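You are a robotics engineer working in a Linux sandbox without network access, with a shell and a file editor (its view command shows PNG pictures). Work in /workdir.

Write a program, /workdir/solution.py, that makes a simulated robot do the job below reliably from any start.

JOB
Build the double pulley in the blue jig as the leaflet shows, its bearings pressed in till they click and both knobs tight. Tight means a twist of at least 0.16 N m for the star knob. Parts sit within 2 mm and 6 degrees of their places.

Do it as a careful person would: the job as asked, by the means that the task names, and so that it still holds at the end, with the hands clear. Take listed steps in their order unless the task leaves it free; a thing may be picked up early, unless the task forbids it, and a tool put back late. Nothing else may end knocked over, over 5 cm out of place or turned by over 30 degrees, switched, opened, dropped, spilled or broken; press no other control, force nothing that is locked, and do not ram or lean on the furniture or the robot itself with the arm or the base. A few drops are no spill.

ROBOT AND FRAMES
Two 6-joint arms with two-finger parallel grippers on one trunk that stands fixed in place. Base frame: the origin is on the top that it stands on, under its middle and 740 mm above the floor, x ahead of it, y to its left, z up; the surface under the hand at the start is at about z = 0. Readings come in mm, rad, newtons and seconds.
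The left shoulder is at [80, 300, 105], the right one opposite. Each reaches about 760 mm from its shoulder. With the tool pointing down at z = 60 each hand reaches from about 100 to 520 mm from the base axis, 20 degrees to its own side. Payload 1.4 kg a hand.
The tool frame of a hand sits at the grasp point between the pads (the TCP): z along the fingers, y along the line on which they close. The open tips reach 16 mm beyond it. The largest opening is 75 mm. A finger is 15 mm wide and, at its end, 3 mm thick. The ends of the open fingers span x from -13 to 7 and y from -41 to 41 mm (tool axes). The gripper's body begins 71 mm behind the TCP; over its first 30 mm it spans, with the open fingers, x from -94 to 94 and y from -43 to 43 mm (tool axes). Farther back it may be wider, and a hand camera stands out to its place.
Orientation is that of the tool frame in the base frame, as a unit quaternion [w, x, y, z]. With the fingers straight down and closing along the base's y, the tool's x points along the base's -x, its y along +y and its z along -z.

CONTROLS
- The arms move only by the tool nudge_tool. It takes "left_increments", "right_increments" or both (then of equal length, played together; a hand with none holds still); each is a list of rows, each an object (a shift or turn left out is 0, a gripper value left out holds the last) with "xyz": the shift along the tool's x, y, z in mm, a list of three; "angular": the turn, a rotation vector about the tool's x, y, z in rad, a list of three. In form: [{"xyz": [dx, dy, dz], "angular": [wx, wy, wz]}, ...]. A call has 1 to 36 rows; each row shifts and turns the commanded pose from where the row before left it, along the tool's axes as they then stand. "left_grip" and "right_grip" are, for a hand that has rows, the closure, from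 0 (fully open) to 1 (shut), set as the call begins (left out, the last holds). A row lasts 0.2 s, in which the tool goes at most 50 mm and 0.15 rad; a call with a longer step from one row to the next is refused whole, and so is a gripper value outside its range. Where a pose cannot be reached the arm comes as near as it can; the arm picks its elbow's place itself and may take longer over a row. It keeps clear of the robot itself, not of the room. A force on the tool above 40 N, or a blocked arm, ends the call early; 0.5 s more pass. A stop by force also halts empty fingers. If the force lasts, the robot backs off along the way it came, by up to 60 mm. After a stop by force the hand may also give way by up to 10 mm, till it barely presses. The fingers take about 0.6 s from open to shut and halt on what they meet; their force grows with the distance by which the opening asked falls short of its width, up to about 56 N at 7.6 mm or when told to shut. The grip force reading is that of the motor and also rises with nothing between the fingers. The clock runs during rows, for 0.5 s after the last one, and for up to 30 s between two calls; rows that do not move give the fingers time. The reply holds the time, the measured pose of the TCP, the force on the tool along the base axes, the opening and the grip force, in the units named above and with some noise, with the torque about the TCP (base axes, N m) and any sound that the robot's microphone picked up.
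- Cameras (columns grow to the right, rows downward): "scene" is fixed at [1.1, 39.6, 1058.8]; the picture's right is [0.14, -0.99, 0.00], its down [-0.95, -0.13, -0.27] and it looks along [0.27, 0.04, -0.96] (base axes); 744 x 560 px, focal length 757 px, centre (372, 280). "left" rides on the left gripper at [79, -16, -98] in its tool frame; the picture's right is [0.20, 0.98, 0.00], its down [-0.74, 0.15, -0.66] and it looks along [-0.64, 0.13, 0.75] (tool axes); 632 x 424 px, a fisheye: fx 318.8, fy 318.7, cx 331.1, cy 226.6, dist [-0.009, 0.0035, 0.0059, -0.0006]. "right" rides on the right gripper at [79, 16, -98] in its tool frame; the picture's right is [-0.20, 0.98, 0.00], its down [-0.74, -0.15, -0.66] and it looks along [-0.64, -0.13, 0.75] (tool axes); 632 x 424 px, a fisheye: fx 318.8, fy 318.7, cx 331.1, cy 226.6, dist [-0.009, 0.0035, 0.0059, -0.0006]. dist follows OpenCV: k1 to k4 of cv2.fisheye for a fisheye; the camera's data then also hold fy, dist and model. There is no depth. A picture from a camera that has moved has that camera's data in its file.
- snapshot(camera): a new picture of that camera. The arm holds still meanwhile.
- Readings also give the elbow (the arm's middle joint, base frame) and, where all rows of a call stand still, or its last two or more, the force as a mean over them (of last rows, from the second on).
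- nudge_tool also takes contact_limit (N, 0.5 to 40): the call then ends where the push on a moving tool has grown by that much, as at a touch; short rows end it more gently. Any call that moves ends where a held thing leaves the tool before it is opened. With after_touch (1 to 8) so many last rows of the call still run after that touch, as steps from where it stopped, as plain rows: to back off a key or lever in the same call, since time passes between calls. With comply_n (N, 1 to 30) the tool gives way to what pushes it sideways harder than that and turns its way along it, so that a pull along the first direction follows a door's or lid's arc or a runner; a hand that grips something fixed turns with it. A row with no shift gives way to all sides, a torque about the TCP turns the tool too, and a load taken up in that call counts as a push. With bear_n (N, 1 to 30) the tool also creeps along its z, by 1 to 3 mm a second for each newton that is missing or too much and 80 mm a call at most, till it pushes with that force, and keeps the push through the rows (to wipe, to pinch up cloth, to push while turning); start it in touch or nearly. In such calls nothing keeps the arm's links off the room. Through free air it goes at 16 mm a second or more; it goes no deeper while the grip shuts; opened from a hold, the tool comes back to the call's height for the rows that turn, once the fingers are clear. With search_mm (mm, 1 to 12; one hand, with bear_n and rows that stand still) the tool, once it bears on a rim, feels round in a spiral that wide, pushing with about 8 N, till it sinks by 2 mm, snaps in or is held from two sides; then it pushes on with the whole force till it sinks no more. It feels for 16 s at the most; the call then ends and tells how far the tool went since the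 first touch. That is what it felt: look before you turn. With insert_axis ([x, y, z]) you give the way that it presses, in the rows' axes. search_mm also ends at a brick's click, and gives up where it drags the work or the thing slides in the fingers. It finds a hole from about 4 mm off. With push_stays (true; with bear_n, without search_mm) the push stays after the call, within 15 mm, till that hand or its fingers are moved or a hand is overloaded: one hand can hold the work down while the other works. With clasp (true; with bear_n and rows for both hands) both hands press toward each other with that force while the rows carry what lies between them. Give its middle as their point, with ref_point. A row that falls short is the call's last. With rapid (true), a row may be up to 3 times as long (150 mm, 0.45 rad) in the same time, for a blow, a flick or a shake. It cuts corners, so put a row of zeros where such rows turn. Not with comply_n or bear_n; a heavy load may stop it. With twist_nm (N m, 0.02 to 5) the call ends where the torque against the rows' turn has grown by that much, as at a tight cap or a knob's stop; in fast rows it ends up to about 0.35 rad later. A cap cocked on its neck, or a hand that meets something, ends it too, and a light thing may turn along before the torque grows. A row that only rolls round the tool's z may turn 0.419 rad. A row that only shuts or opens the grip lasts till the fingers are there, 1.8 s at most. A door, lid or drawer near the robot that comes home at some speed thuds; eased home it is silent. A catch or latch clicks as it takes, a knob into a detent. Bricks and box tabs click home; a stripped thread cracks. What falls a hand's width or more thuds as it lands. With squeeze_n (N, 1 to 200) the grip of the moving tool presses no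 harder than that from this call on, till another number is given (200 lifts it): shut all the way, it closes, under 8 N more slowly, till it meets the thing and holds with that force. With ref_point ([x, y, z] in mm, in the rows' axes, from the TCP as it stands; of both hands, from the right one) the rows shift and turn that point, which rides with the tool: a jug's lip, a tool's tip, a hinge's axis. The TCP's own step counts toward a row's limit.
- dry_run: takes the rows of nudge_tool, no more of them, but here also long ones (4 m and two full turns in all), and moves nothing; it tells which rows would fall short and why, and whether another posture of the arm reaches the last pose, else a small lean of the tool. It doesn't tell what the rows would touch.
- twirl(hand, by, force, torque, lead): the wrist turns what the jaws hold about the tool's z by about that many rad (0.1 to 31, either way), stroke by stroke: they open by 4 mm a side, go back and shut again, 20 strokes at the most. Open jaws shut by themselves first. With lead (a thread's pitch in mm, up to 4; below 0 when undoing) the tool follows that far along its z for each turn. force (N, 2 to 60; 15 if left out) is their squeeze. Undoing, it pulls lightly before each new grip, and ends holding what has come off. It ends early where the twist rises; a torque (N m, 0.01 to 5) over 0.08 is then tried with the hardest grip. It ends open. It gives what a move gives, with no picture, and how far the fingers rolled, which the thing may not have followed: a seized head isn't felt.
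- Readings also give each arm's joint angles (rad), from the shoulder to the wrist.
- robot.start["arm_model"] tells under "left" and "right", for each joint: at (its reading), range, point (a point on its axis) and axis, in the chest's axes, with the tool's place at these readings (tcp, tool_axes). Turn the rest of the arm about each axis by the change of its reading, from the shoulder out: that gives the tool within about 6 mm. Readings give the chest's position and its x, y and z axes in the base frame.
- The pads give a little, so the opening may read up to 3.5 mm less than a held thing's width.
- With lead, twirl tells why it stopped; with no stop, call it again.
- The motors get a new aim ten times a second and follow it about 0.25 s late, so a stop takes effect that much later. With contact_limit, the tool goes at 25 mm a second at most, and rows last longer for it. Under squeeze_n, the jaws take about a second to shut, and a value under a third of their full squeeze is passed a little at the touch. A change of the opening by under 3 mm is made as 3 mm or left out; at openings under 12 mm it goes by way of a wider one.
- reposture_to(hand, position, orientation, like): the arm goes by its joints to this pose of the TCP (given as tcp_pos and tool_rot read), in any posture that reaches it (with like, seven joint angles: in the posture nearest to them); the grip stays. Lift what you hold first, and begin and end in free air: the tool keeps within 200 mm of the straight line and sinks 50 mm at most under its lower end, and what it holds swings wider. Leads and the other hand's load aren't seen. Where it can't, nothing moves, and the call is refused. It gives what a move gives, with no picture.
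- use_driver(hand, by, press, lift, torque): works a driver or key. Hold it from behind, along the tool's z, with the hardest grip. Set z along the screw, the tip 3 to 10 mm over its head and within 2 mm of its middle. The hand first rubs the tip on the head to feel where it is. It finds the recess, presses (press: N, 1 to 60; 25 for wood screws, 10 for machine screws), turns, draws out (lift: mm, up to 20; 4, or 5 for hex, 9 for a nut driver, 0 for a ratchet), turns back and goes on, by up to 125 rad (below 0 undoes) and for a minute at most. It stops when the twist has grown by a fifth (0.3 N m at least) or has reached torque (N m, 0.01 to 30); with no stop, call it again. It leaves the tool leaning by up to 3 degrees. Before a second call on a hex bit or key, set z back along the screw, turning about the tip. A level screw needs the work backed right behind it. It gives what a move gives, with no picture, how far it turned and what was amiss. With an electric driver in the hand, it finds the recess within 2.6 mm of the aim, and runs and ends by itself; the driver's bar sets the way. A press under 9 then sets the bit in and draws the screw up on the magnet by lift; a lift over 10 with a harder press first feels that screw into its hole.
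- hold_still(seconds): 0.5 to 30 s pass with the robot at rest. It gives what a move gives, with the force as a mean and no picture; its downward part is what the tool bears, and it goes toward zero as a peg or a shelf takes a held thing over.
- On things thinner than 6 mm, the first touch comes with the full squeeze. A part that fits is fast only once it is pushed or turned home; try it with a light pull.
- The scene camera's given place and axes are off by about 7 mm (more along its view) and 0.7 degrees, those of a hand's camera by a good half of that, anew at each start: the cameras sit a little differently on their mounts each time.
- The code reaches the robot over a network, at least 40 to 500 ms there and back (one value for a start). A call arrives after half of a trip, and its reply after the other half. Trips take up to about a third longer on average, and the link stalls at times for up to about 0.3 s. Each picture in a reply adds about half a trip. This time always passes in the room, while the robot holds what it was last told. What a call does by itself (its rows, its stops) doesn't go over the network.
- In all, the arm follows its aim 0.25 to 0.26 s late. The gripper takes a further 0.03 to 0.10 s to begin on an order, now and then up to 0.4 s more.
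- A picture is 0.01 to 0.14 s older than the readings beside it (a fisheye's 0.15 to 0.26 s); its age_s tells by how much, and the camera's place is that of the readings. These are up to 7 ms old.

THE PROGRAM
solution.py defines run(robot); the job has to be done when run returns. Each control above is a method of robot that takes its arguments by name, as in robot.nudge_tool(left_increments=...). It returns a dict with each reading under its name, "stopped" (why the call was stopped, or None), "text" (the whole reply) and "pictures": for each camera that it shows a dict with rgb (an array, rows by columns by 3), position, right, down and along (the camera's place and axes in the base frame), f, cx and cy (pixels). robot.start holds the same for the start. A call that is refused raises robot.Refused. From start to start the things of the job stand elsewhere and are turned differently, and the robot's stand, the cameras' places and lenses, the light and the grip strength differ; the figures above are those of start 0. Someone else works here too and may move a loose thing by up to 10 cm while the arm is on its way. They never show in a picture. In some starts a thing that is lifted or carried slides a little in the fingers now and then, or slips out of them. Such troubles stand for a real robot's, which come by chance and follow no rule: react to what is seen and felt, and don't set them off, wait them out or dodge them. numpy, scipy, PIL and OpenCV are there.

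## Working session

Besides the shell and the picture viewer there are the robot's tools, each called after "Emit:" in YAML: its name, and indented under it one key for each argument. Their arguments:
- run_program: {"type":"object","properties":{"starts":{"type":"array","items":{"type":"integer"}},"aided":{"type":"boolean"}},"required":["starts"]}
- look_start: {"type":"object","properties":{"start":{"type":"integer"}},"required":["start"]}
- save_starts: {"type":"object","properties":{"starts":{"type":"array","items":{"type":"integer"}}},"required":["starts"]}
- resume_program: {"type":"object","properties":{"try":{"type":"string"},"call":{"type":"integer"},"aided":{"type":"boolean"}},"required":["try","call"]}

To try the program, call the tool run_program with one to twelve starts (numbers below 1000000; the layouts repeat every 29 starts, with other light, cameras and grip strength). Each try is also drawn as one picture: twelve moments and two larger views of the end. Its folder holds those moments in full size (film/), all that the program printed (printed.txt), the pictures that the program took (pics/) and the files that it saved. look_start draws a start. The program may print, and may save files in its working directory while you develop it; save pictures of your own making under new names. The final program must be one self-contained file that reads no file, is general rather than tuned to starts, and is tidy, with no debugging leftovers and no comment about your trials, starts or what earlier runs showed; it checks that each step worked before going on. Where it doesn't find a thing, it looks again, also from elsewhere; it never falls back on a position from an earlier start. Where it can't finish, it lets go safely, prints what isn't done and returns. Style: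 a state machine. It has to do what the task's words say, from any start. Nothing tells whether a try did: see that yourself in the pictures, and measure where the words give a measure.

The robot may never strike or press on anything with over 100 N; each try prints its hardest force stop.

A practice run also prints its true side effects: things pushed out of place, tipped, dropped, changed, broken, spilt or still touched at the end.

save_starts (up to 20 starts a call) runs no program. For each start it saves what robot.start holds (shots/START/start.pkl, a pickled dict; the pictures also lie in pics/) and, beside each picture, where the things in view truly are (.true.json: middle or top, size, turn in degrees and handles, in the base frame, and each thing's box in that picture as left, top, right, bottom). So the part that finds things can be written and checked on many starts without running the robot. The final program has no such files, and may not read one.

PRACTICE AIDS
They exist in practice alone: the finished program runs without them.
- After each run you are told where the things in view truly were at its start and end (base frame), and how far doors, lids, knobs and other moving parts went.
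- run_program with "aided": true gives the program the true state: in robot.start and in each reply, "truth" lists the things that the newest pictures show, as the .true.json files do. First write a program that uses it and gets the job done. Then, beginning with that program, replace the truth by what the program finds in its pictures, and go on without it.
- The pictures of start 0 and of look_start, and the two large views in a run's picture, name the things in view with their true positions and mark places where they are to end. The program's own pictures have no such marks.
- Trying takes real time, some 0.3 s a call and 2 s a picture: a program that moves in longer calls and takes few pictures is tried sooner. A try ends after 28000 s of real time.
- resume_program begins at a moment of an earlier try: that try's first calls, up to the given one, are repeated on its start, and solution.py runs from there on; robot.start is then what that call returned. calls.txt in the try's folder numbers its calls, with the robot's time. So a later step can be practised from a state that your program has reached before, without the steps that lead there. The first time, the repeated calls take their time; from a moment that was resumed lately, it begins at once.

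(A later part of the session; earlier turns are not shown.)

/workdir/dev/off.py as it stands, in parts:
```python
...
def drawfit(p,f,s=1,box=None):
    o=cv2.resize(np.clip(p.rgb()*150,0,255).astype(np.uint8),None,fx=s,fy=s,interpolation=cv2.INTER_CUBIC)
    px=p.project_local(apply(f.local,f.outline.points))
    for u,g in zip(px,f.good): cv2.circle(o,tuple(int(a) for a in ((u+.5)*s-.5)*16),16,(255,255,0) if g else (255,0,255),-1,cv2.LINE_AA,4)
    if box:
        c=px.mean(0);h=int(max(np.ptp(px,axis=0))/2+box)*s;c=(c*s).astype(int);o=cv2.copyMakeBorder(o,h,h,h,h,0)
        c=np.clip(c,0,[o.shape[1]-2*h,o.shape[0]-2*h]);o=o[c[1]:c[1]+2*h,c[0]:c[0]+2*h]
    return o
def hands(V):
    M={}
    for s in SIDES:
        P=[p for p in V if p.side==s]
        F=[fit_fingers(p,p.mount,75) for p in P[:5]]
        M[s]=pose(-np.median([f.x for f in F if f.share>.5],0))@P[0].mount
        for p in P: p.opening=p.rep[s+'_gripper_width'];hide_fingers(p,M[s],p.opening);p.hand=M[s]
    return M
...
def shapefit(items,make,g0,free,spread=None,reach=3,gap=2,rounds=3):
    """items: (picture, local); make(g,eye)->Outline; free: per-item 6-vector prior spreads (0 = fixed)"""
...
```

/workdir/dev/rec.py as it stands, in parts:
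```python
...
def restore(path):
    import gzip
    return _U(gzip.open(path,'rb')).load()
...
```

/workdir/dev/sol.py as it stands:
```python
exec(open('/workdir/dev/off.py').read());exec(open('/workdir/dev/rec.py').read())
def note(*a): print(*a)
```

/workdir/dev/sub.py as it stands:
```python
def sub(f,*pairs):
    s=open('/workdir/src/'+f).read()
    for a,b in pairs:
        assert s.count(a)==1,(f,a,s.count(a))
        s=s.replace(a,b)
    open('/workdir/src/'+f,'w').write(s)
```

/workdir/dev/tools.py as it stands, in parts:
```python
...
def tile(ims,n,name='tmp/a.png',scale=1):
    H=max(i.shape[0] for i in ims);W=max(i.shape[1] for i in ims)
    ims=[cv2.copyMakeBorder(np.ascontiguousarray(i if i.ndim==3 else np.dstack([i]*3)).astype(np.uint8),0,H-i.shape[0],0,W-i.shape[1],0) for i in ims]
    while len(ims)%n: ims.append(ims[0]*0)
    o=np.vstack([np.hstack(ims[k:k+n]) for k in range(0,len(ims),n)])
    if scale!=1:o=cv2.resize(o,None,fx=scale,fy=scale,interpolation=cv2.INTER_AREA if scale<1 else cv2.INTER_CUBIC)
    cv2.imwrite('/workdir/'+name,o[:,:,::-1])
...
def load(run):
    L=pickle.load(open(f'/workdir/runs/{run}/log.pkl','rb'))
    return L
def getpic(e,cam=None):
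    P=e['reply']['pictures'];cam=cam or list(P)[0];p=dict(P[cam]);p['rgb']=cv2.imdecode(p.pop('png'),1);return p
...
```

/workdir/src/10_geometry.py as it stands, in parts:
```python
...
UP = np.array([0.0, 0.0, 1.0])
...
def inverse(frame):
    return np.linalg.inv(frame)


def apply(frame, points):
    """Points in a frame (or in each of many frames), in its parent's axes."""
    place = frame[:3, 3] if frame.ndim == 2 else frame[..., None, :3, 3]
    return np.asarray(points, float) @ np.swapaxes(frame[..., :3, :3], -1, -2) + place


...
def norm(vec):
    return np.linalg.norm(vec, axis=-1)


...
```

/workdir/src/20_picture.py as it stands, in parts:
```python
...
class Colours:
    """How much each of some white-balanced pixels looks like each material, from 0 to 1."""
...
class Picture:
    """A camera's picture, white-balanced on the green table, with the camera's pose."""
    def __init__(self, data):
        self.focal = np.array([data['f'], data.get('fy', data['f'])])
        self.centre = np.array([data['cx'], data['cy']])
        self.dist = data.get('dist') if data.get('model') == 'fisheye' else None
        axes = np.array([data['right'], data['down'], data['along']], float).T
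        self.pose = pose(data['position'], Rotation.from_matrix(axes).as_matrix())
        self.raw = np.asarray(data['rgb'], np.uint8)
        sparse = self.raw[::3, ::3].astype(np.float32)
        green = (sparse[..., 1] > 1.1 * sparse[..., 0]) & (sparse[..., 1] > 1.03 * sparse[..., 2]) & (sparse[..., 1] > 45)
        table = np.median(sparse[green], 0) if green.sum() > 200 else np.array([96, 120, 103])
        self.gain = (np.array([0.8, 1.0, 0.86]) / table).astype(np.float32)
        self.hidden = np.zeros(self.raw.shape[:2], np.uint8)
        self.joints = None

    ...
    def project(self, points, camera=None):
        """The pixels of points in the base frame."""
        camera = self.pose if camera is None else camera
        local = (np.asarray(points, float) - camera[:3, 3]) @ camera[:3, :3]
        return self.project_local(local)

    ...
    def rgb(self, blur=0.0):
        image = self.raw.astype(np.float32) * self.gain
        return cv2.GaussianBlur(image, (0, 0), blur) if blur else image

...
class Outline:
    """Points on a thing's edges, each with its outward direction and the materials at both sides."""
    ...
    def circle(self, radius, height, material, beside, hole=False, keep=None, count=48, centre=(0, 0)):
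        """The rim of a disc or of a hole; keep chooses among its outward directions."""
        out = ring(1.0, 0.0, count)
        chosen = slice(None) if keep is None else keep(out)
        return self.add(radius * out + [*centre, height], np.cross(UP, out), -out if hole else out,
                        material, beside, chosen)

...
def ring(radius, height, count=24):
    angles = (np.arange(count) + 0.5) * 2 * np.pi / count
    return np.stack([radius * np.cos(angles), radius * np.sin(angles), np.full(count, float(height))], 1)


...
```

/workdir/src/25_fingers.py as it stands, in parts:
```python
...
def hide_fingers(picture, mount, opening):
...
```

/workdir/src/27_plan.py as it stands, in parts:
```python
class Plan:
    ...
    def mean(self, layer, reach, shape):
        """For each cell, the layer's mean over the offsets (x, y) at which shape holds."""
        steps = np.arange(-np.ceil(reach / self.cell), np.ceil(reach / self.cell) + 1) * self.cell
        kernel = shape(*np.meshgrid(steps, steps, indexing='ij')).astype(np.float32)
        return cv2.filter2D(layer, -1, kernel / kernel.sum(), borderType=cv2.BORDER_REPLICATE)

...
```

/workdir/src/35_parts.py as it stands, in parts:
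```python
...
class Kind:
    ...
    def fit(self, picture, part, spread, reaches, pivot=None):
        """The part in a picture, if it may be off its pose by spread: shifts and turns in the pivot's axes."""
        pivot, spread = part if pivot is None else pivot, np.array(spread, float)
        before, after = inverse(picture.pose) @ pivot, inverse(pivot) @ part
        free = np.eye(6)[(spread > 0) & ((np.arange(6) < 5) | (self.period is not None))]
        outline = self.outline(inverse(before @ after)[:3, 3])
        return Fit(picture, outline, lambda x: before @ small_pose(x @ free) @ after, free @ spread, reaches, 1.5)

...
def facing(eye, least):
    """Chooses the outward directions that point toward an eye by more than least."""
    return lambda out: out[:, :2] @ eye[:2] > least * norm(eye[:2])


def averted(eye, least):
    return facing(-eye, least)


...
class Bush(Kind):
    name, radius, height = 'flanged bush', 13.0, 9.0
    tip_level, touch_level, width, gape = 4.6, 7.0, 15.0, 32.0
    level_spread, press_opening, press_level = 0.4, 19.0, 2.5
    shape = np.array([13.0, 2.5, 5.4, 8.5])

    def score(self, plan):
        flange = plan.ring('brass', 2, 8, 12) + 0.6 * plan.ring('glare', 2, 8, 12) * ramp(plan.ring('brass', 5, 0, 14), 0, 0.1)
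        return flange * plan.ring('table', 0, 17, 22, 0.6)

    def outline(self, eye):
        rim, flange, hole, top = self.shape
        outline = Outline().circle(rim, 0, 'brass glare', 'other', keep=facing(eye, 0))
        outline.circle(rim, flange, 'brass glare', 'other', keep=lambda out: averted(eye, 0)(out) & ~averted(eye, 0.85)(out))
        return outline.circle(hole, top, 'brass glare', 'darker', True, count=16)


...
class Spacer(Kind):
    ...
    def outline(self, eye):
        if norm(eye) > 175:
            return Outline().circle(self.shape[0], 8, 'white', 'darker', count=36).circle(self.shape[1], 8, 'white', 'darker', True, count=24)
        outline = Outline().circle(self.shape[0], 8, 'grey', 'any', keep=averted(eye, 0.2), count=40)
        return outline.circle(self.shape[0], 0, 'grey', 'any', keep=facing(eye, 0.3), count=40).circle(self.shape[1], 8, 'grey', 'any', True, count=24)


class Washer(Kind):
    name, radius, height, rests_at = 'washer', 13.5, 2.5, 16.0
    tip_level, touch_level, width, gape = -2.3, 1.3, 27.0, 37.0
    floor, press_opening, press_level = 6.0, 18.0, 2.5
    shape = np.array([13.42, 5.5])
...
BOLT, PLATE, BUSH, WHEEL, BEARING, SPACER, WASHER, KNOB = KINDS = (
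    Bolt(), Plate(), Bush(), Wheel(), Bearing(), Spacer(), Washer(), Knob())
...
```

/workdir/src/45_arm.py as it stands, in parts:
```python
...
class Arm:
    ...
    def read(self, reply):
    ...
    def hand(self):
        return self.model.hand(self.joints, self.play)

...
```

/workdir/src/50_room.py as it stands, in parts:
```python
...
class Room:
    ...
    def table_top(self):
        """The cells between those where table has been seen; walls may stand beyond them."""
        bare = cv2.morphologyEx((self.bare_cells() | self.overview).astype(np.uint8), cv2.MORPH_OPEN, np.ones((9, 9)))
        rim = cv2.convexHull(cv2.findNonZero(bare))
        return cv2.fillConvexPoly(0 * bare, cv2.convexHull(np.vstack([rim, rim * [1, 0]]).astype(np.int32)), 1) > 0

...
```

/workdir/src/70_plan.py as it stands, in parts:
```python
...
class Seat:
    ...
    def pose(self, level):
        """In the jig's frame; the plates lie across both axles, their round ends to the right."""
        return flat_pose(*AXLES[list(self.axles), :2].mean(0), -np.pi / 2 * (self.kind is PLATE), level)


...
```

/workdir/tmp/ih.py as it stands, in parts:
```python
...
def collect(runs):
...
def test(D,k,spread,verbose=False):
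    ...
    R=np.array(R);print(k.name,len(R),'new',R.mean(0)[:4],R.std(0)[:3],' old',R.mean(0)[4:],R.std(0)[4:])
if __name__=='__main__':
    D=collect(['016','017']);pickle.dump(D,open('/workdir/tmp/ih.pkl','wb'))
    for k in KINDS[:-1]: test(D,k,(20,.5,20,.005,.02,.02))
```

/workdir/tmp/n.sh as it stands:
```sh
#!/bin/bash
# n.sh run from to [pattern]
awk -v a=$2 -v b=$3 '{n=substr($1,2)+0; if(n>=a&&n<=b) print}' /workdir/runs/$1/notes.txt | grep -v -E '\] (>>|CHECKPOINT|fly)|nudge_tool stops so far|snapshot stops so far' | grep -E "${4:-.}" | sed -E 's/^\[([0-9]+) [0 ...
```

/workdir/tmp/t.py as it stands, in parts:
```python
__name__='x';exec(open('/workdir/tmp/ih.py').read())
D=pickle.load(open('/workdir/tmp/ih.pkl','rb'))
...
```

```bash
cd /workdir && python3 tmp/al.py 019; grep -h ALIGN runs/019_*/notes.txt | awk '{printf "%s %.1f %.1f z%.1f p%.1f | ", $5,$6,$7,$8,$9; if(NR%6==0) print ""}' | grep -E 'wheel' | head -20; W=170 tmp/n.sh 019_start51 0 2000 'wheel|DO' | head -30
```

```text
bolt 0 align   floor (np.float64(12.3), np.float64(24.4)) extra pecks 0 grip 8.1 8.7
    seated [0.75 0.82 0.86 0.87] z -2.93 0.6 inhand [0.53 0.59 0.62 0.64] look [0.14 0.5  0.57 0.59 0.61]
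plate 16 align [-0.58  0.26  0.1 ] [0.63 0.95 0.4 ] floor  extra pecks 1 grip 55.1 55.5
    seated [0.79 0.8  0.82 0.83] z -0.68 0.47 inhand [0.9  0.9  0.92 0.93] look [0.44 0.93 0.94 0.95 0.95]
bush 30 align [ 0.34 -0.24  0.33] [8.14 3.97 1.08] floor (np.float64(-1.1), np.float64(1.5)) extra pecks 6 grip 13.9 14.4
    seated [0.57 0.58 0.58 0.6 ] z -1.68 0.68 inhand [0.34 0.37 0.38 0.42] look [0.   0.   0.75 0.76 0.76]
wheel 48 align [ 0.41  0.1  -0.13] [ 6.51 14.7   1.23] floor (np.float64(-0.1), np.float64(1.9)) extra pecks 16 grip 57.0 58.1
    seated [0.42 0.93 0.95 0.95] z -0.26 3.1 inhand [0.55 0.57 0.59 0.71] look [0.97 0.97 0.98 0.98 0.98]
bearing 17 align [-0.71 -0.44 -0.39] [0.67 0.99 0.56] floor (np.float64(2.1), np.float64(5.4)) extra pecks 3 grip 28.2 28.9
    seated [0.79 0.81 0.81 0.81] z -0.06 5.82 inhand [0.92 0.94 0.95 0.97] look [0.   0.   0.   0.   0.99]
spacer 15 align [-0.08 -0.07  1.11] [1.03 0.77 0.77] floor (np.float64(-0.1), np.float64(1.6)) extra pecks 2 grip 18.7 19.2
    seated [0.45 0.48 0.5  0.5 ] z -1.21 5.88 inhand [0.54 0.59 0.65 0.69] look [0.07 0.08 0.08 0.08 0.1 ]
washer 12 align [ 0.54 -0.08  0.6 ] [0.65 0.87 1.03] floor (np.float64(-2.3), np.float64(1.5)) extra pecks 0 grip 0.0 26.4
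    seated [0.6  0.6  0.67 0.67] z -0.53 0.33 inhand [0.67 0.72 0.76 0.76] look [0.12 0.43 0.58 0.62 0.82]
knob 9 align [-0.72 -0.09  0.41] [10.25 40.06  0.43] floor (np.float64(-0.4), np.float64(1.5)) extra pecks 0 grip 35.1 35.9
    seated [0.09 0.29 0.45 0.48] z -0.04 8.06 inhand [0.51 0.54 0.57 0.59] look [0.   0.   0.64 0.68 0.69]
plate -0.7 -0.6 z-0.2 p0.1 | bush 0.2 1.1 z-1.1 p0.0 | bush 0.9 0.6 z1.5 p0.0 | wheel 0.1 0.8 z-0.1 p0.0 | wheel 0.7 0.8 z0.0 p0.0 | wheel -0.8 -0.6 z-0.5 p0.0 | 
wheel -0.8 -1.1 z0.3 p0.0 | bearing 0.2 -0.2 z0.2 p0.0 | bearing -0.1 0.1 z0.3 p0.1 | spacer -0.5 -0.3 z0.7 p0.0 | spacer -0.1 -0.1 z1.1 p0.0 | plate -0.6 -0.6 z0.1 p0.1 | 
wheel -31.9 73.3 z-0.3 p0.0 | wheel -31.3 73.3 z-0.2 p0.0 | wheel 0.6 -0.2 z-0.8 p0.2 | wheel 0.4 -1.2 z-0.1 p0.2 | bearing 0.1 0.2 z-0.5 p0.0 | bearing -1.0 -2.1 z-0.5 p0.0 | 
plate -0.6 -1.4 z0.2 p0.1 | bush 0.7 -0.5 z-0.2 p0.0 | bush -1.1 -0.5 z1.0 p0.3 | wheel 0.6 1.7 z-0.9 p0.0 | wheel -0.6 1.6 z0.1 p0.0 | wheel 0.2 -1.6 z0.2 p0.0 | 
wheel 0.1 -1.6 z0.8 p0.0 | wheel -0.6 -1.6 z0.3 p0.0 | bearing -1.6 -0.4 z-0.3 p0.0 | bearing 1.1 -1.9 z1.2 p0.0 | spacer 0.5 0.6 z1.5 p0.0 | spacer -0.1 -1.9 z0.3 p0.0 | 
bush -0.8 1.1 z0.0 p0.3 | bush -0.0 -0.2 z0.4 p0.0 | bush 0.0 1.8 z0.3 p0.0 | wheel 1.2 0.2 z-0.6 p0.0 | wheel 1.2 0.6 z-0.9 p0.0 | wheel 1.0 -2.4 z-1.8 p0.0 | 
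wheel 0.2 -2.0 z-1.3 p0.0 | bearing -0.7 -1.4 z-0.4 p0.0 | bearing -0.7 1.1 z-0.5 p0.0 | spacer -1.1 0.2 z2.0 p0.1 | spacer -0.8 -0.5 z1.5 p0.3 | plate -0.6 0.2 z-0.2 p0.3 | 
bush 0.5 -0.2 z1.0 p0.0 | bush -0.9 0.2 z-2.5 p0.1 | bush -0.8 -1.0 z-2.8 p0.1 | wheel 0.9 0.1 z-1.2 p0.0 | wheel 0.2 0.6 z-0.4 p0.0 | wheel 2.0 2.0 z1.0 p0.3 | 
wheel 2.6 2.2 z2.2 p0.3 | wheel 2.0 1.8 z2.7 p0.3 | wheel 2.9 2.4 z3.1 p0.3 | wheel 2.1 0.5 z2.3 p0.3 | wheel 3.1 2.5 z2.2 p0.3 | wheel 0.1 -0.5 z3.3 p0.3 | 
wheel 3.1 3.6 z2.3 p0.3 | wheel 1.2 1.5 z3.0 p0.3 | plate 1.3 0.9 z0.3 p0.2 | bush 0.6 -0.2 z0.4 p0.0 | plate -0.4 -0.7 z0.1 p0.0 | bush 1.7 1.1 z-1.6 p0.0 | 
bush 0.3 -0.8 z1.3 p0.3 | bush 0.4 -0.5 z1.0 p0.3 | bush -0.1 -0.3 z0.8 p0.3 | wheel 1.0 -1.0 z-0.0 p0.0 | wheel 0.8 -0.7 z0.1 p0.0 | wheel -0.3 -0.7 z0.1 p0.2 | 
wheel -0.4 -0.5 z0.0 p0.2 | wheel 0.9 -1.3 z-1.0 p0.2 | wheel 1.2 -1.4 z-0.6 p0.2 | wheel 0.1 -1.4 z-0.8 p0.2 | bearing -0.7 0.8 z0.6 p0.0 | bearing 0.2 -0.3 z0.2 p0.0 | 
spacer -0.9 0.1 z0.4 p0.0 | plate -0.5 0.3 z-0.2 p0.0 | bush 0.3 -0.3 z0.4 p0.0 | bush -0.8 -1.5 z0.1 p0.0 | wheel 0.1 0.3 z-0.3 p0.0 | wheel 0.8 0.3 z-0.1 p0.0 | 
wheel -0.3 0.4 z0.1 p0.0 | wheel 0.3 0.1 z0.4 p0.0 | wheel 0.4 0.7 z-0.2 p0.2 | wheel -0.2 0.5 z-0.6 p0.2 | bearing -0.8 -0.7 z-0.1 p0.0 | bearing -0.9 -2.2 z-1.3 p0.0 | 
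bush 0.4 0.5 z-0.1 p0.3 | wheel 0.5 -1.2 z-0.5 p0.0 | wheel 1.1 -1.5 z-0.6 p0.0 | wheel 0.9 -0.5 z-1.1 p0.0 | wheel 0.1 -0.3 z-0.5 p0.0 | wheel -0.1 -0.6 z-0.5 p0.0 | 
wheel -0.1 0.1 z-0.2 p0.0 | wheel -0.8 -0.4 z0.1 p0.0 | bearing -1.1 0.3 z-0.2 p0.0 | bearing -1.4 -0.4 z-0.5 p0.0 | spacer 0.2 0.1 z1.1 p0.0 | spacer -0.3 -0.8 z0.9 p0.0 | 
39 DO axle bolt on the left left 0.4 False [311.1 5.0] pitch 0.0
42 DO axle bolt on the left left 0.4 False [387.7 199.1] pitch 0.0
72 DO axle bolt on the right left 0.4 False [321.6 6.3] pitch 0.0
81 DO axle bolt on the right left 0.5 False [322.4 6.5] pitch 0.0
109 DO side plate left 1.2 False [329.8 396.5] pitch 0.1
142 DO flanged bush on the left left 0.0 False [209.1 54.4] pitch 0.0
170 DO flanged bush on the right left 0.0 False [322.4 509.6] pitch 0.0
196 DO flanged bush on the right left 0.0 False [427.6 97.0] pitch 0.0
201 DO flanged bush on the right left 0.0 False [429.8 95.0] pitch 0.0
203 DO flanged bush on the right left 0.2 False [447.8 10.7] pitch 0.2
242 DO flanged bush on the right left 0.0 False [432. 96.] pitch 0.0
272 DO pulley wheel on the left left 0.0 False [259.4 -41.0] pitch 0.0
274 look_at pulley wheel 0.9 [-0.2 -1.4 0.8]
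276 look_at pulley wheel 0.9 [0. -0.9 0.8]
289 ALIGN wheel 0.9 0.1 -1.2 0.0
295 ALIGN wheel 0.2 0.5 -0.3 0.0
304 SEATED? pulley wheel on the left 0.9 [0.1 0.2 -0.1] <328,165 z22-38 y-62 t0>
304 DO pulley wheel on the right right 0.4 False [262.7 -331.9] pitch 0.3
307 look_at pulley wheel 1.0 [-1.5 1.3 1.0]
309 look_at pulley wheel 0.9 [-0.5 -1.0 0.9]
324 ALIGN wheel 2.0 1.9 0.9 0.2
330 ALIGN wheel 2.5 2.1 2.1 0.2
340 ALIGN wheel 1.9 1.8 2.6 0.2
348 ALIGN wheel 2.9 2.4 3.1 0.2
356 ALIGN wheel 2.0 0.4 2.3 0.2
363 ALIGN wheel 3.1 2.5 2.2 0.2
375 ALIGN wheel 0.1 -0.4 3.3 0.2
384 ALIGN wheel 3.0 3.6 2.3 0.2
393 ALIGN wheel 1.2 1.5 3.0 0.2
402 SEATED? pulley wheel on the right 0.4 [-0.4 0.4 3.1 ] <324,85 z18-50 y11 t14>
```

```bash
cd /workdir && python3 - <<'E'
exec(open('dev/sub.py').read())
sub('20_picture.py',("""        sparse = self.raw[::3, ::3].astype(np.float32)
        green = (sparse[..., 1] > 1.1 * sparse[..., 0]) & (sparse[..., 1] > 1.03 * sparse[..., 2]) & (sparse[..., 1] > 45)
        table = np.median(sparse[green], 0) if green.sum() > 200 else np.array([96, 120, 103])
""","""        sparse = self.raw[::3, ::3].reshape(-1, 3).astype(np.float32)
        red, green, blue = sparse.T
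        greenish = (green ** 2 > 1.185 * red * blue) & (green > 1.02 * red) & (green > 0.85 * blue) & (green > 45)
        table = np.median(sparse[greenish], 0) if greenish.sum() > 200 else np.array([96, 120, 103])
"""))
sub('50_room.py',("""        rim = cv2.convexHull(cv2.findNonZero(bare))
""","""        bare[norm(self.cells - [200, 0]) < 200] = 1
        rim = cv2.convexHull(cv2.findNonZero(bare))
"""))
E
cat > tmp/wb.py <<'E'
exec(open('/workdir/dev/sol.py').read())
import os
R=[]
for d in sorted(glob.glob('runs/019_*')+glob.glob('runs/017_*')):
    L=load(d.split('/')[-1]);out=[]
    for cam in ('scene','left','right'):
        ps=[getpic(e,cam) for e in L if cam in e['reply']['pictures']]
        fr=[];T=[]
        for p in ps[::3]:
            P=Picture(p);T.append(np.array([.8,1,.86])/P.gain);fr.append(Colours(P.rgb()[::4,::4])['table'].mean())
        T=np.array(T);r=np.log(T[:,[0,2]]/T[:,[1]]);out.append('%s %.2f %s'%(np.median(T,0).astype(int),np.min(fr),np.abs(r-np.median(r,0)).max().round(2)))
    print(d[5:],*out)
E
python3 tmp/wb.py
```

```text
017_start42 [111 135 120] 0.42 0.0 [ 94 117 103] 0.42 0.02 [ 96 123 109] 0.40 0.02
017_start43 [ 92 109  91] 0.39 0.0 [76 95 83] 0.32 0.02 [ 92 113  98] 0.39 0.02
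017_start44 [ 89 115 101] 0.43 0.0 [ 85 110  97] 0.40 0.02 [ 98 125 110] 0.45 0.01
017_start45 [ 90 111  99] 0.46 0.0 [ 95 113  95] 0.27 0.01 [105 128 103] 0.35 0.01
017_start46 [ 95 117 106] 0.54 0.0 [ 81 101  89] 0.16 0.02 [ 90 113  99] 0.30 0.02
017_start47 [118 145 125] 0.54 0.0 [100 128 113] 0.37 0.02 [105 133 120] 0.41 0.02
017_start48 [ 89 110  94] 0.46 0.0 [ 91 109  89] 0.35 0.01 [ 93 114  95] 0.46 0.01
017_start49 [108 131 110] 0.40 0.0 [110 139 119] 0.40 0.01 [120 150 127] 0.38 0.01
017_start50 [ 88 110  95] 0.49 0.0 [ 92 117 103] 0.47 0.01 [ 92 123 111] 0.46 0.01
017_start51 [ 88 113  99] 0.39 0.0 [ 86 108  93] 0.33 0.02 [ 87 108  92] 0.45 0.01
019_start0 [118 143 120] 0.55 0.0 [101 128 108] 0.24 0.03 [119 150 129] 0.27 0.02
019_start44 [ 89 115 101] 0.43 0.0 [ 83 109  96] 0.36 0.01 [ 99 125 110] 0.33 0.02
019_start48 [ 89 110  94] 0.46 0.0 [ 85 101  84] 0.35 0.01 [ 95 113  96] 0.34 0.02
019_start49 [108 131 110] 0.40 0.0 [111 141 120] 0.39 0.02 [125 154 131] 0.41 0.02
019_start50 [ 88 110  95] 0.49 0.0 [ 94 118 104] 0.37 0.02 [ 89 120 108] 0.44 0.02
019_start51 [ 88 113  99] 0.39 0.0 [ 90 111  96] 0.33 0.02 [ 83 102  87] 0.45 0.01
019_start60 [109 131 112] 0.43 0.0 [118 139 118] 0.20 0.02 [110 131 113] 0.27 0.03
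019_start69 [ 88 109  95] 0.41 0.0 [71 96 86] 0.35 0.04 [ 92 123 108] 0.34 0.02
019_start70 [ 80 113 114] 0.49 0.0 [68 90 86] 0.48 0.0 [101 130 123] 0.49 0.0
019_start73 [ 83 107 101] 0.38 0.0 [ 76 104  97] 0.37 0.02 [ 88 113  99] 0.33 0.02
019_start79 [ 85 109  99] 0.35 0.0 [ 82 101  86] 0.37 0.02 [ 87 123 122] 0.50 0.01
019_start84 [105 129 111] 0.43 0.0 [ 89 111  93] 0.33 0.02 [102 123 102] 0.45 0.01
```

```bash
cd /workdir && cat > tmp/b1.py <<'E'
exec(open('/workdir/tmp/ih.py').read().split("if __name__")[0])
D=collect(['016','017','019']);pickle.dump(D,open('/workdir/tmp/ih.pkl','wb'))
B=[d for d in D if d['kind']==BUSH.name and d['held'] and d['tilt']<2]
print(len(B))
ims=[]
for d in B[::max(1,len(B)//15)][:15]:
    p=d['p'];part=pose(d['true']);s=4;o=cv2.resize(np.clip(p.rgb()*130,0,255).astype(np.uint8),None,fx=s,fy=s,interpolation=cv2.INTER_CUBIC)
    for r,z in ((13,0),(13,2.5),(7.5,9),(5.3,9),(5.3,0)):
        for u in p.project(apply(part,ring(r,z,24))): cv2.circle(o,tuple(int(a) for a in ((u+.5)*s-.5)*16),14,(255,0,255),-1,cv2.LINE_AA,4)
    c=(p.project(d['true']+[0,0,4])*s).astype(int);h=150;o=o[c[1]-h:c[1]+h,c[0]-h:c[0]+h].copy();cv2.putText(o,'%s %d'%d['id'],(3,14),0,.5,(255,255,255));ims.append(o)
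tile(ims,5)
E
python3 tmp/b1.py
```

```text
38
```

View /workdir/tmp/a.png

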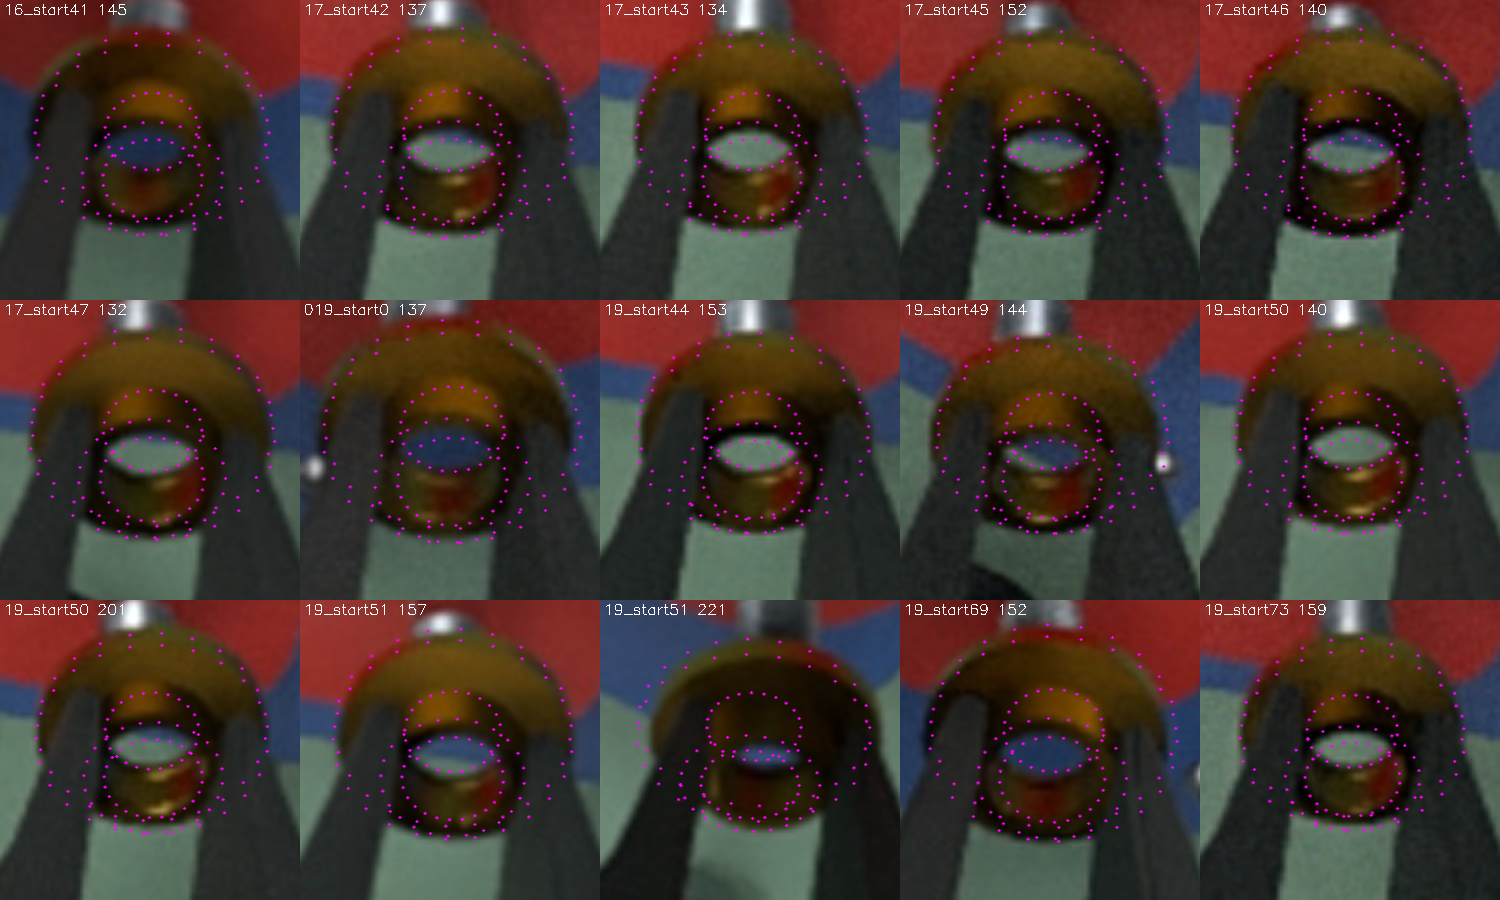

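```bash
cd /workdir && cat > tmp/b2.py <<'E'
exec(open('/workdir/tmp/ih.py').read().split("if __name__")[0])
D=pickle.load(open('/workdir/tmp/ih.pkl','rb'))
B=[d for d in D if d['kind']==BUSH.name and d['held'] and d['tilt']<2]
def make(g,eye):
    rim,low,side,hole,top,bottom,collar,high=g;m='brass glare black';b='table jig paint'
    o=Outline().circle(rim,low,'brass glare','other',keep=facing(eye,.6))
    o.circle(rim,side,m,b,keep=lambda out:facing(eye,-.3)(out)&~facing(eye,.6)(out))
    o.circle(hole,top,m,b,True,facing(eye,.55),32).circle(hole,bottom,m,b,True,averted(eye,.55),32)
    return o.circle(collar,high,m,b,keep=averted(eye,.6),count=40)
g0=np.array([13,1,1,5.3,9,0,7.5,9.])
items=[(d['p'],inverse(d['p'].pose)@pose(d['true'])) for d in B]
g,sd,X,info=shapefit(items,make,g0,[.6,.6,.6,0,0,0],[.3,2,2,.3,1,1,.3,1],4,1.5,4);print(g,sd,info,X.mean(0)[:3],X.std(0)[:3])
g=g.round(1)
Bush.outline=lambda s,eye:make(g,eye)
for d in B: d['est0']=d['est'];d['est']=pose(d['true']+np.random.randn(3)*[1,1,1])
test(D,BUSH,(3,.5,3,.005,.02,.02));print(np.sort([d['f'].share for d in B if 'f' in d]))
R=[]
for d in B:
    part=d['est'];hand=d['hand'];axes=np.stack([np.cross(hand[:3,1],part[:3,2]),hand[:3,1],part[:3,2]],1);pivot=pose(apply(part,7*UP),Rotation.from_matrix(axes).as_matrix())
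    a=BUSH.fit(d['p'],part,(2.5,.5,1.5,.005,.02,.02),(10,5,2,2),pivot);b=BUSH.fit(d['p'],part,(5,.5,5,.005,.25,.15),(14,8,4,2,2),pivot)
    R.append([a.merit,b.merit,np.degrees(b.x[4])])
print(np.array(R).T)
E
python3 tmp/b2.py
```

```text
[12.91 -0.28  1.38  5.54  8.3  -0.15  9.44  6.68] [0.02 0.17 0.18 0.04 0.17 0.18 0.1  0.2 ] (1856, np.float64(0.25)) [ 0.27  0.17 -0.08] [0.68 0.56 0.47]
flanged bush 38 new [-0.02 -0.07 -0.12  0.8 ] [0.77 0.58 0.79]  old [ 0.36 -0.28 -0.04] [1.09 1.04 0.86]
[0.12 0.47 0.56 0.67 0.67 0.73 0.75 0.76 0.76 0.77 0.79 0.8  0.8  0.8  0.8  0.81 0.81 0.82 0.82 0.84 0.84 0.84 0.84 0.86 0.88 0.88 0.88 0.89 0.9  0.9  0.9  0.92 0.92
 0.92 0.92 0.94 0.94 0.96]
[[  0.67   0.83   0.72   0.67   0.73   0.76   0.78   0.67   0.75   0.4    0.74   0.65   0.62   0.77   0.77   0.83   0.72   0.49   0.75   0.78   0.68   0.75   0.84
    0.77   0.58   0.66   0.6    0.64   0.76   0.82   0.69   0.64   0.71   0.75   0.67   0.54   0.67   0.49]
 [  0.55   0.85   0.72   0.68   0.74   0.76   0.78   0.67   0.72   0.3    0.73   0.66   0.61   0.78   0.77   0.83   0.71   0.47   0.77   0.76   0.68   0.79   0.85
    0.77   0.61   0.63   0.48   0.65   0.76   0.78   0.59   0.65   0.71   0.75   0.66   0.57   0.67   0.5 ]
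 [ -2.35  -0.08   0.07  -0.46  -0.59   0.08  -0.64  -0.85  -0.71 -18.39   0.5   -0.49  -1.15   0.56  -0.41  -0.49   0.57  -3.1   -0.16  -0.57   0.04  -1.16   0.41
    0.39  -0.8   -1.34  -0.63   0.07  -0.2   -0.97   0.55  -0.79  -0.81  -0.12  -1.55  -2.35  -1.09  -3.03]]
```

```bash
cd /workdir && python3 - <<'E'
s=open('tmp/b2.py').read()
s=s.replace("o.circle(collar,high,m,b,keep=averted(eye,.6),count=40)","o.circle(rim,high,m,b,keep=averted(eye,.3),count=48)").replace("7.5,9.])","7.5,2.5])")
s+='''
# on the table
import os
old=eval(compile("0","","eval"))
T=[]
for d in sorted(glob.glob('runs/019_*')+glob.glob('runs/017_*')):
    L=load(d.split('/')[-1]);job=None
    for e in L:
        t=e['tags']
        if t.get('kind')==BUSH.name and 'jig' not in t and 'cam' in t and norm(t['fit'][:3,3])<175:
            job=job or restore(sorted(glob.glob(d+'/ck_*'))[-1]);arm=[a for a in job.hands.arms if a.side==e['kw']['camera']][0]
            p=Picture(getpic(e));p.pose=t['cam'];hide_fingers(p,arm.model.mount,t.get('opening',32))
            part=p.pose@t['fit'];part=pose(part[:3,3]+np.random.randn(3));f=BUSH.fit(p,part,(3,3,3,0,0,0),(6,3,2));T.append([('hand' in t),f.share,*(f.pose-p.pose@t['fit'])[:3,3],f.pose[2,3]])
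T=np.array(T)
for h in (0,1): print(np.sort(T[T[:,0]==h,1])[:12],np.median(T[T[:,0]==h,1:],0),T[T[:,0]==h,1:].std(0))
'''
open('tmp/b2.py','w').write(s)
E
python3 tmp/b2.py
```

```text
[12.91 -0.38  1.23  5.52  8.17 -0.21  7.5   2.19] [0.02 0.18 0.18 0.03 0.17 0.18 0.3  0.17] (1845, np.float64(0.23)) [ 0.26  0.22 -0.02] [0.69 0.64 0.6 ]
flanged bush 38 new [-0.08  0.02 -0.1   0.8 ] [0.91 0.57 0.92]  old [-0.22 -0.15 -0.21] [0.95 1.1  0.93]
[0.39 0.43 0.52 0.63 0.67 0.68 0.69 0.71 0.72 0.73 0.74 0.78 0.8  0.8  0.8  0.82 0.82 0.82 0.84 0.85 0.85 0.86 0.86 0.87 0.88 0.88 0.88 0.89 0.9  0.9  0.9  0.9  0.92
 0.92 0.94 0.94 0.98 0.98]
[[ 0.66  0.82  0.74  0.57  0.76  0.78  0.78  0.63  0.78  0.43  0.77  0.6   0.64  0.82  0.78  0.85  0.74  0.35  0.73  0.77  0.71  0.8   0.84  0.75  0.6   0.69  0.56
   0.65  0.64  0.83  0.73  0.68  0.74  0.77  0.67  0.58  0.72  0.36]
 [ 0.62  0.82  0.73  0.56  0.75  0.79  0.79  0.65  0.78  0.48  0.78  0.63  0.65  0.81  0.8   0.84  0.75  0.44  0.74  0.75  0.7   0.85  0.83  0.76  0.61  0.67  0.53
   0.71  0.59  0.83  0.55  0.69  0.75  0.76  0.69  0.57  0.67  0.48]
 [-0.61  0.29  0.72 -1.69  0.04  0.34 -0.19 -2.22 -0.28 -2.58  1.03  0.1  -0.73  0.46 -0.19 -0.37  0.53 -7.52 -0.16 -0.38  0.16 -0.94  0.95  1.19 -1.94 -1.14 -1.05
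   0.39 -2.12 -0.53  1.28 -1.45  0.16 -0.53  0.18 -0.6  -0.58 -6.62]]
[0.   0.   0.   0.49 0.6  0.62 0.68 0.69 0.69 0.71 0.71 0.71] [ 0.72  0.01  0.    0.28 -0.58] [0.25 0.4  0.52 1.01 1.44]
[0.29 0.33 0.33 0.34 0.35 0.45 0.45 0.46 0.47 0.48 0.5  0.5 ] [ 0.58 -0.2  -0.1   0.91  0.15] [ 0.19  0.38  0.53  1.55 22.22]
```

```bash
cd /workdir && python3 - <<'E'
exec(open('dev/sub.py').read())
sub('35_parts.py',("""    shape = np.array([13.0, 2.5, 5.4, 8.5])
""",""),("""        rim, flange, hole, top = self.shape
        outline = Outline().circle(rim, 0, 'brass glare', 'other', keep=facing(eye, 0))
        outline.circle(rim, flange, 'brass glare', 'other', keep=lambda out: averted(eye, 0)(out) & ~averted(eye, 0.85)(out))
        return outline.circle(hole, top, 'brass glare', 'darker', True, count=16)
""","""        if norm(eye) > 175:
            outline = Outline().circle(13, 0, 'brass glare', 'other', keep=facing(eye, 0))
            outline.circle(13, 2.5, 'brass glare', 'other', keep=lambda out: averted(eye, 0)(out) & ~averted(eye, 0.85)(out))
            return outline.circle(5.4, 8.5, 'brass glare', 'darker', True, count=16)
        sides = 'brass glare black', 'table jig paint'
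        outline = Outline().circle(12.9, 0, 'brass glare', 'other', keep=facing(eye, 0.6))
        outline.circle(12.9, 1.3, *sides, keep=lambda out: facing(eye, -0.3)(out) & ~facing(eye, 0.6)(out))
        outline.circle(12.9, 2.3, *sides, keep=averted(eye, 0.3))
        return outline.circle(5.5, 8.3, *sides, True, facing(eye, 0.55), 32).circle(5.5, 0, *sides, True, averted(eye, 0.55), 32)
"""))
E
cat > tmp/b3.py <<'E'
exec(open('/workdir/dev/sol.py').read())
T=[]
for d in sorted(glob.glob('runs/019_*')):
    L=load(d.split('/')[-1]);job=None
    for e in L:
        t=e['tags']
        if t.get('kind')==BUSH.name and 'jig' not in t and 'cam' in t and norm(t['fit'][:3,3])<175:
            job=job or restore(sorted(glob.glob(d+'/ck_*'))[-1]);arm=[a for a in job.hands.arms if a.side==e['kw']['camera']][0]
            p=Picture(getpic(e));p.pose=t['cam'];hide_fingers(p,arm.model.mount,t.get('opening',32))
            part=p.pose@t['fit'];part=pose(part[:3,3]);f=BUSH.fit(p,part,(3,3,3,0,0,0),(6,3,2))
            o=cv2.resize(drawfit(p,f,4,10),(250,250));cv2.putText(o,'%s %d %.2f'%(d[-2:],e['n'],f.share),(3,14),0,.5,(255,255,255));T.append((f.share,o))
T.sort(key=lambda a:a[0]);tile([o for s,o in T[:18]],6)
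E
python3 tmp/b3.py
```

```text
(no output)
```

View /workdir/tmp/a.png

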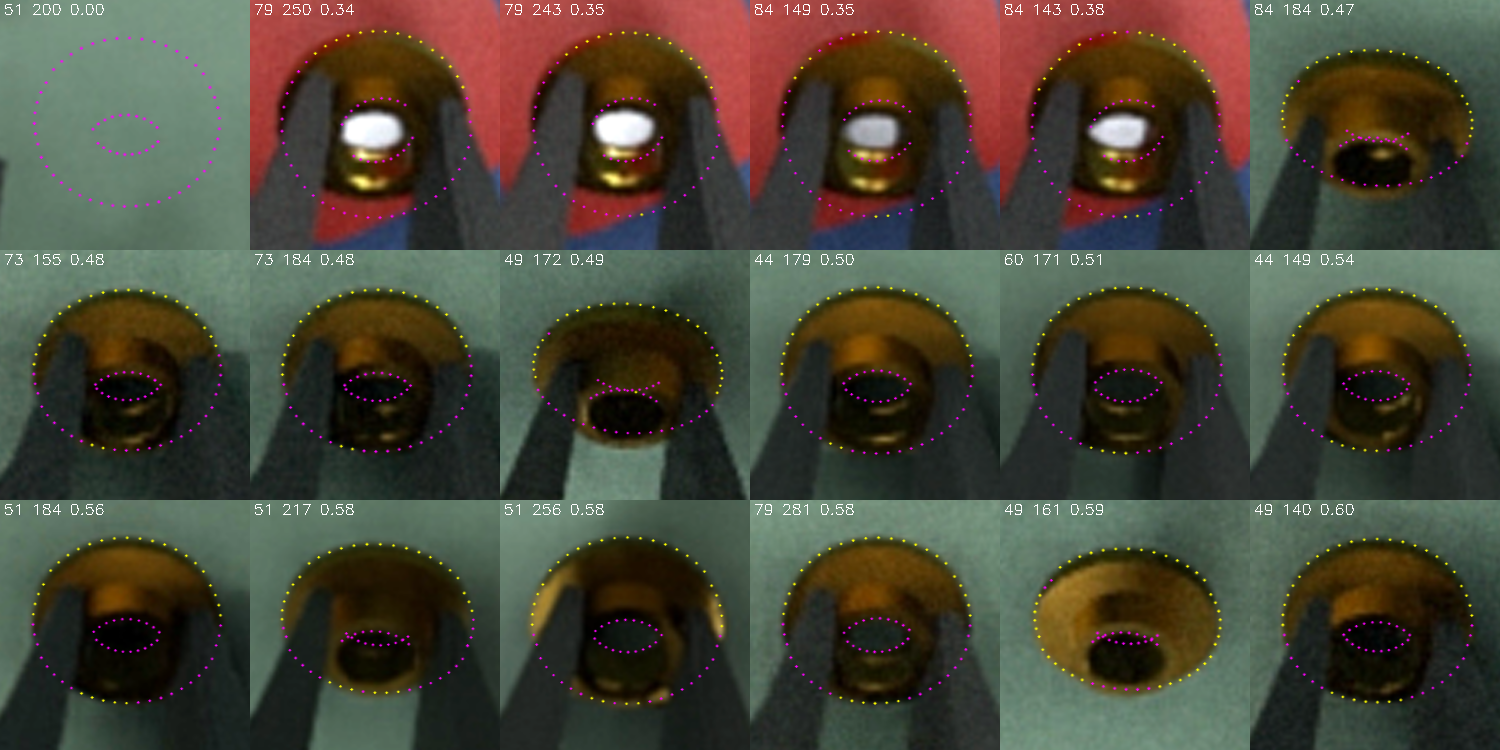

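```bash
cd /workdir && python3 - <<'E'
exec(open('dev/sub.py').read())
sub('35_parts.py',("""        sides = 'brass glare black', 'table jig paint'
""","""        sides, slant = ('brass glare black', 'table jig paint'), norm(eye[:2]) / eye[2]
"""),("""        outline.circle(12.9, 2.3, *sides, keep=averted(eye, 0.3))
        return outline.circle(5.5, 8.3, *sides, True, facing(eye, 0.55), 32).circle(5.5, 0, *sides, True, averted(eye, 0.55), 32)
""","""        if slant > 0.9:
            outline.circle(12.9, 2.3, *sides, keep=lambda out: averted(eye, 0.3)(out) & ~averted(eye, 0.75)(out))
            return outline.circle(7.5, 8.5, *sides, keep=averted(eye, 0.6), count=40)
        outline.circle(12.9, 2.3, *sides, keep=averted(eye, 0.3))
        sides = 'brass black', 'table jig paint white'
        return outline.circle(5.5, 8.3, *sides, True, facing(eye, 0.55)).circle(5.5, 0, *sides, True, averted(eye, 0.55))
""".replace("facing(eye, 0.55))","facing(eye, 0.55), 24)").replace("averted(eye, 0.55))","averted(eye, 0.55), 24)")))
s=open('tmp/b2.py').read();a=s.index('def make');b=s.index('for d in B: d[');open('tmp/b2.py','w').write(s[:a]+s[b:])
E
python3 tmp/b2.py
```

```text
flanged bush 38 new [-0.31 -0.    0.01  0.84] [0.86 0.58 0.87]  old [-0.25  0.12 -0.08] [1.07 1.1  1.08]
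[0.61 0.67 0.69 0.69 0.7  0.71 0.75 0.77 0.77 0.79 0.81 0.82 0.82 0.83 0.83 0.84 0.84 0.85 0.86 0.86 0.86 0.87 0.87 0.88 0.88 0.89 0.89 0.91 0.91 0.91 0.91 0.91 0.91
 0.92 0.93 0.95 0.96 1.  ]
[[ 0.6   0.84  0.75  0.72  0.7   0.79  0.8   0.78  0.76  0.54  0.73  0.6   0.65  0.75  0.76  0.85  0.76  0.74  0.75  0.72  0.7   0.78  0.86  0.74  0.73  0.6   0.55
   0.66  0.63  0.81  0.77  0.67  0.79  0.74  0.74  0.56  0.67  0.78]
 [ 0.56  0.82  0.73  0.8   0.7   0.77  0.79  0.81  0.76  0.55  0.75  0.6   0.62  0.74  0.76  0.84  0.75  0.75  0.75  0.71  0.7   0.78  0.86  0.75  0.73  0.64  0.52
   0.62  0.58  0.82  0.74  0.67  0.78  0.72  0.75  0.57  0.67  0.77]
 [-1.32  0.31  0.43 -2.09 -0.25  0.87 -0.13 -3.04 -0.56 -4.01  0.91  0.7  -0.78  0.55 -0.38 -0.41  0.64 -3.47  0.13 -0.79  0.58 -0.5   1.1   0.4  -1.44 -0.87 -1.12
   0.75 -2.59 -0.41 -0.09 -0.3  -0.29 -0.3  -0.22 -0.26 -0.3  -3.5 ]]
[0.   0.   0.   0.73 0.75 0.75 0.75 0.75 0.75 0.75 0.75 0.75] [ 0.87 -0.14 -0.08  0.45 -0.37] [0.25 0.43 0.56 1.08 1.46]
[0.37 0.38 0.4  0.43 0.44 0.52 0.52 0.52 0.53 0.55 0.56 0.6 ] [ 0.7  -0.37 -0.14  1.08  0.02] [ 0.19  0.57  0.61  1.43 22.36]
```

```bash
cd /workdir && grep -l 'slipped' runs/*/notes.txt; for r in 019_start44 019_start51; do n=$(grep -m1 slipped runs/$r/notes.txt | sed -E 's/^\[([0-9]+).*/\1/'); W=220 tmp/n.sh $r $((n-3)) $((n+6)); python3 - <<E
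exec(open('dev/sol.py').read())
L=load('$r')
for e in L[$n-2:$n+1]:
    r=e['reply'];s='left' if 'left_increments' in e['kw'] or e['kw'].get('camera')=='left' else 'right'
    print(e['n'],e['name'],r['t'],r.get(s+'_tcp_pos'),r.get(s+'_gripper_width'),len(e['kw'].get(s+'_increments',[])),r['stopped'],[l for l in r['text'].split('\n') if 'heard' in l])
E
done
```

```text
runs/019_start44/notes.txt
runs/019_start51/notes.txt
514 grasp off [0.0 0.9 -0.4]
515 gripped 35.4
516 in hand 0.7 0.6 [-0.1 0.1 0.6] [0.0 -0.3 0.3 ] | 0.5 [0.3 0.2 -0.2] [0.0 -2.9 0.7] 35.4 <159,224 z0-21 y56 t0>
517 robot: nudge_tool stopped in row 5 (left hand): the held thing left the tool
517 SETBACK the star knob slipped out of the left hand
519 DROP star knob [155.7 217.1 89.7] <242,299 z0-21 y54 t0> <409,-196 z0-21 y-15 t0>
521 DROP star knob [155.7 217.1 89.7] <242,299 z0-21 y54 t0> <409,-196 z0-21 y-15 t0>
521 DO star knob on the left left 0.0 False [237.0 292.8] pitch 0.0
523 look_at star knob 0.9 [0.2 -0.5 0.0]
515 nudge_tool 625.2 [157.2, 222.9, 22.9] 35.4 1 None []
188 in hand 0.5 0.4 [0.2 -0.1 -0.2] [-0.0 -0.2] | 0.5 [-0.2 0.1 -0.7] [0.0 -14.2] 14.1 <327,86 z69-79 y64 t1>
188 SLID
188 jig [24 24 24 20] 92 [0.1 -0.2 -0.2] [0.0 0.7 -0.1]
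188 SETBACK out of the left arm's reach
189 spot 0.2 [432. 96.]
191 robot: nudge_tool stopped in row 5 (left hand): the held thing left the tool
191 SETBACK the flanged bush slipped out of the left hand
194 DROP flanged bush [432.2 96.8 14.9] <435,98 z0-9 y-60 t0> <328,164 z19-28 y-126 t0>
196 DROP flanged bush [432.2 96.8 14.9] <435,98 z0-9 y-60 t0> <328,164 z19-28 y-126 t0>
196 DO flanged bush on the right left 0.0 False [427.6 97.0] pitch 0.0
189 nudge_tool 237.4 [327.2, 90.1, 106.7] 14.1 3 None []
190 nudge_tool 242.6 [435.1, 98.9, 112.4] 14.1 21 None []
191 nudge_tool 244.4 [434.7, 101.2, 33.7] 0.0 5 stopped in row 5 (left hand): the held thing left the tool; the commanded pose is now the measured one []Traceback (most recent call last):
  File "<stdin>", line 5, in <module>
KeyError: 't'
```

```bash
cd /workdir && python3 - <<'E'
exec(open('dev/sol.py').read())
import collections,re
C=collections.Counter()
for d in sorted(glob.glob('runs/019_*')):
    for e in load(d[5:]):
        r=e['reply']
        for l in r['text'].split('\n'):
            if not l.startswith(('t:','left_','right_','chest','taken')): C[re.sub(r'left|right','S',re.sub(r'[-\d.]+','#',l))[:250]+' | '+str(r.get('stopped') is not None)]+=1
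for k,v in C.most_common(30): print(v,k)
E
```

```text
4486 S joints allow a turn about the tool's z of: [#, #] | False
1398 stops so far: #, the hardest at # N | False
37 S hand out of reach, approached as far as the arm can: row # (row #: the arm would meet the robot's body; short by # mm and # rad) | False
17 S joints allow a turn about the tool's z of: [#, #] | True
14 heard: snap | False
9 S hand out of reach, approached as far as the arm can: row # (row #: the arm would meet the other arm; short by # mm and # rad) | False
8 stopped in row # (S hand): the torque grew by the amount asked; the commanded pose is now the measured one | True
8 stops so far: #, the hardest at # N | True
5 stopped in row # (S hand): the force on the tool passed its limit at # N (the readings are from after the stop); the commanded pose is now the measured one | True
4 stopped in row # (S hand): the held thing S the tool; the commanded pose is now the measured one | True
```

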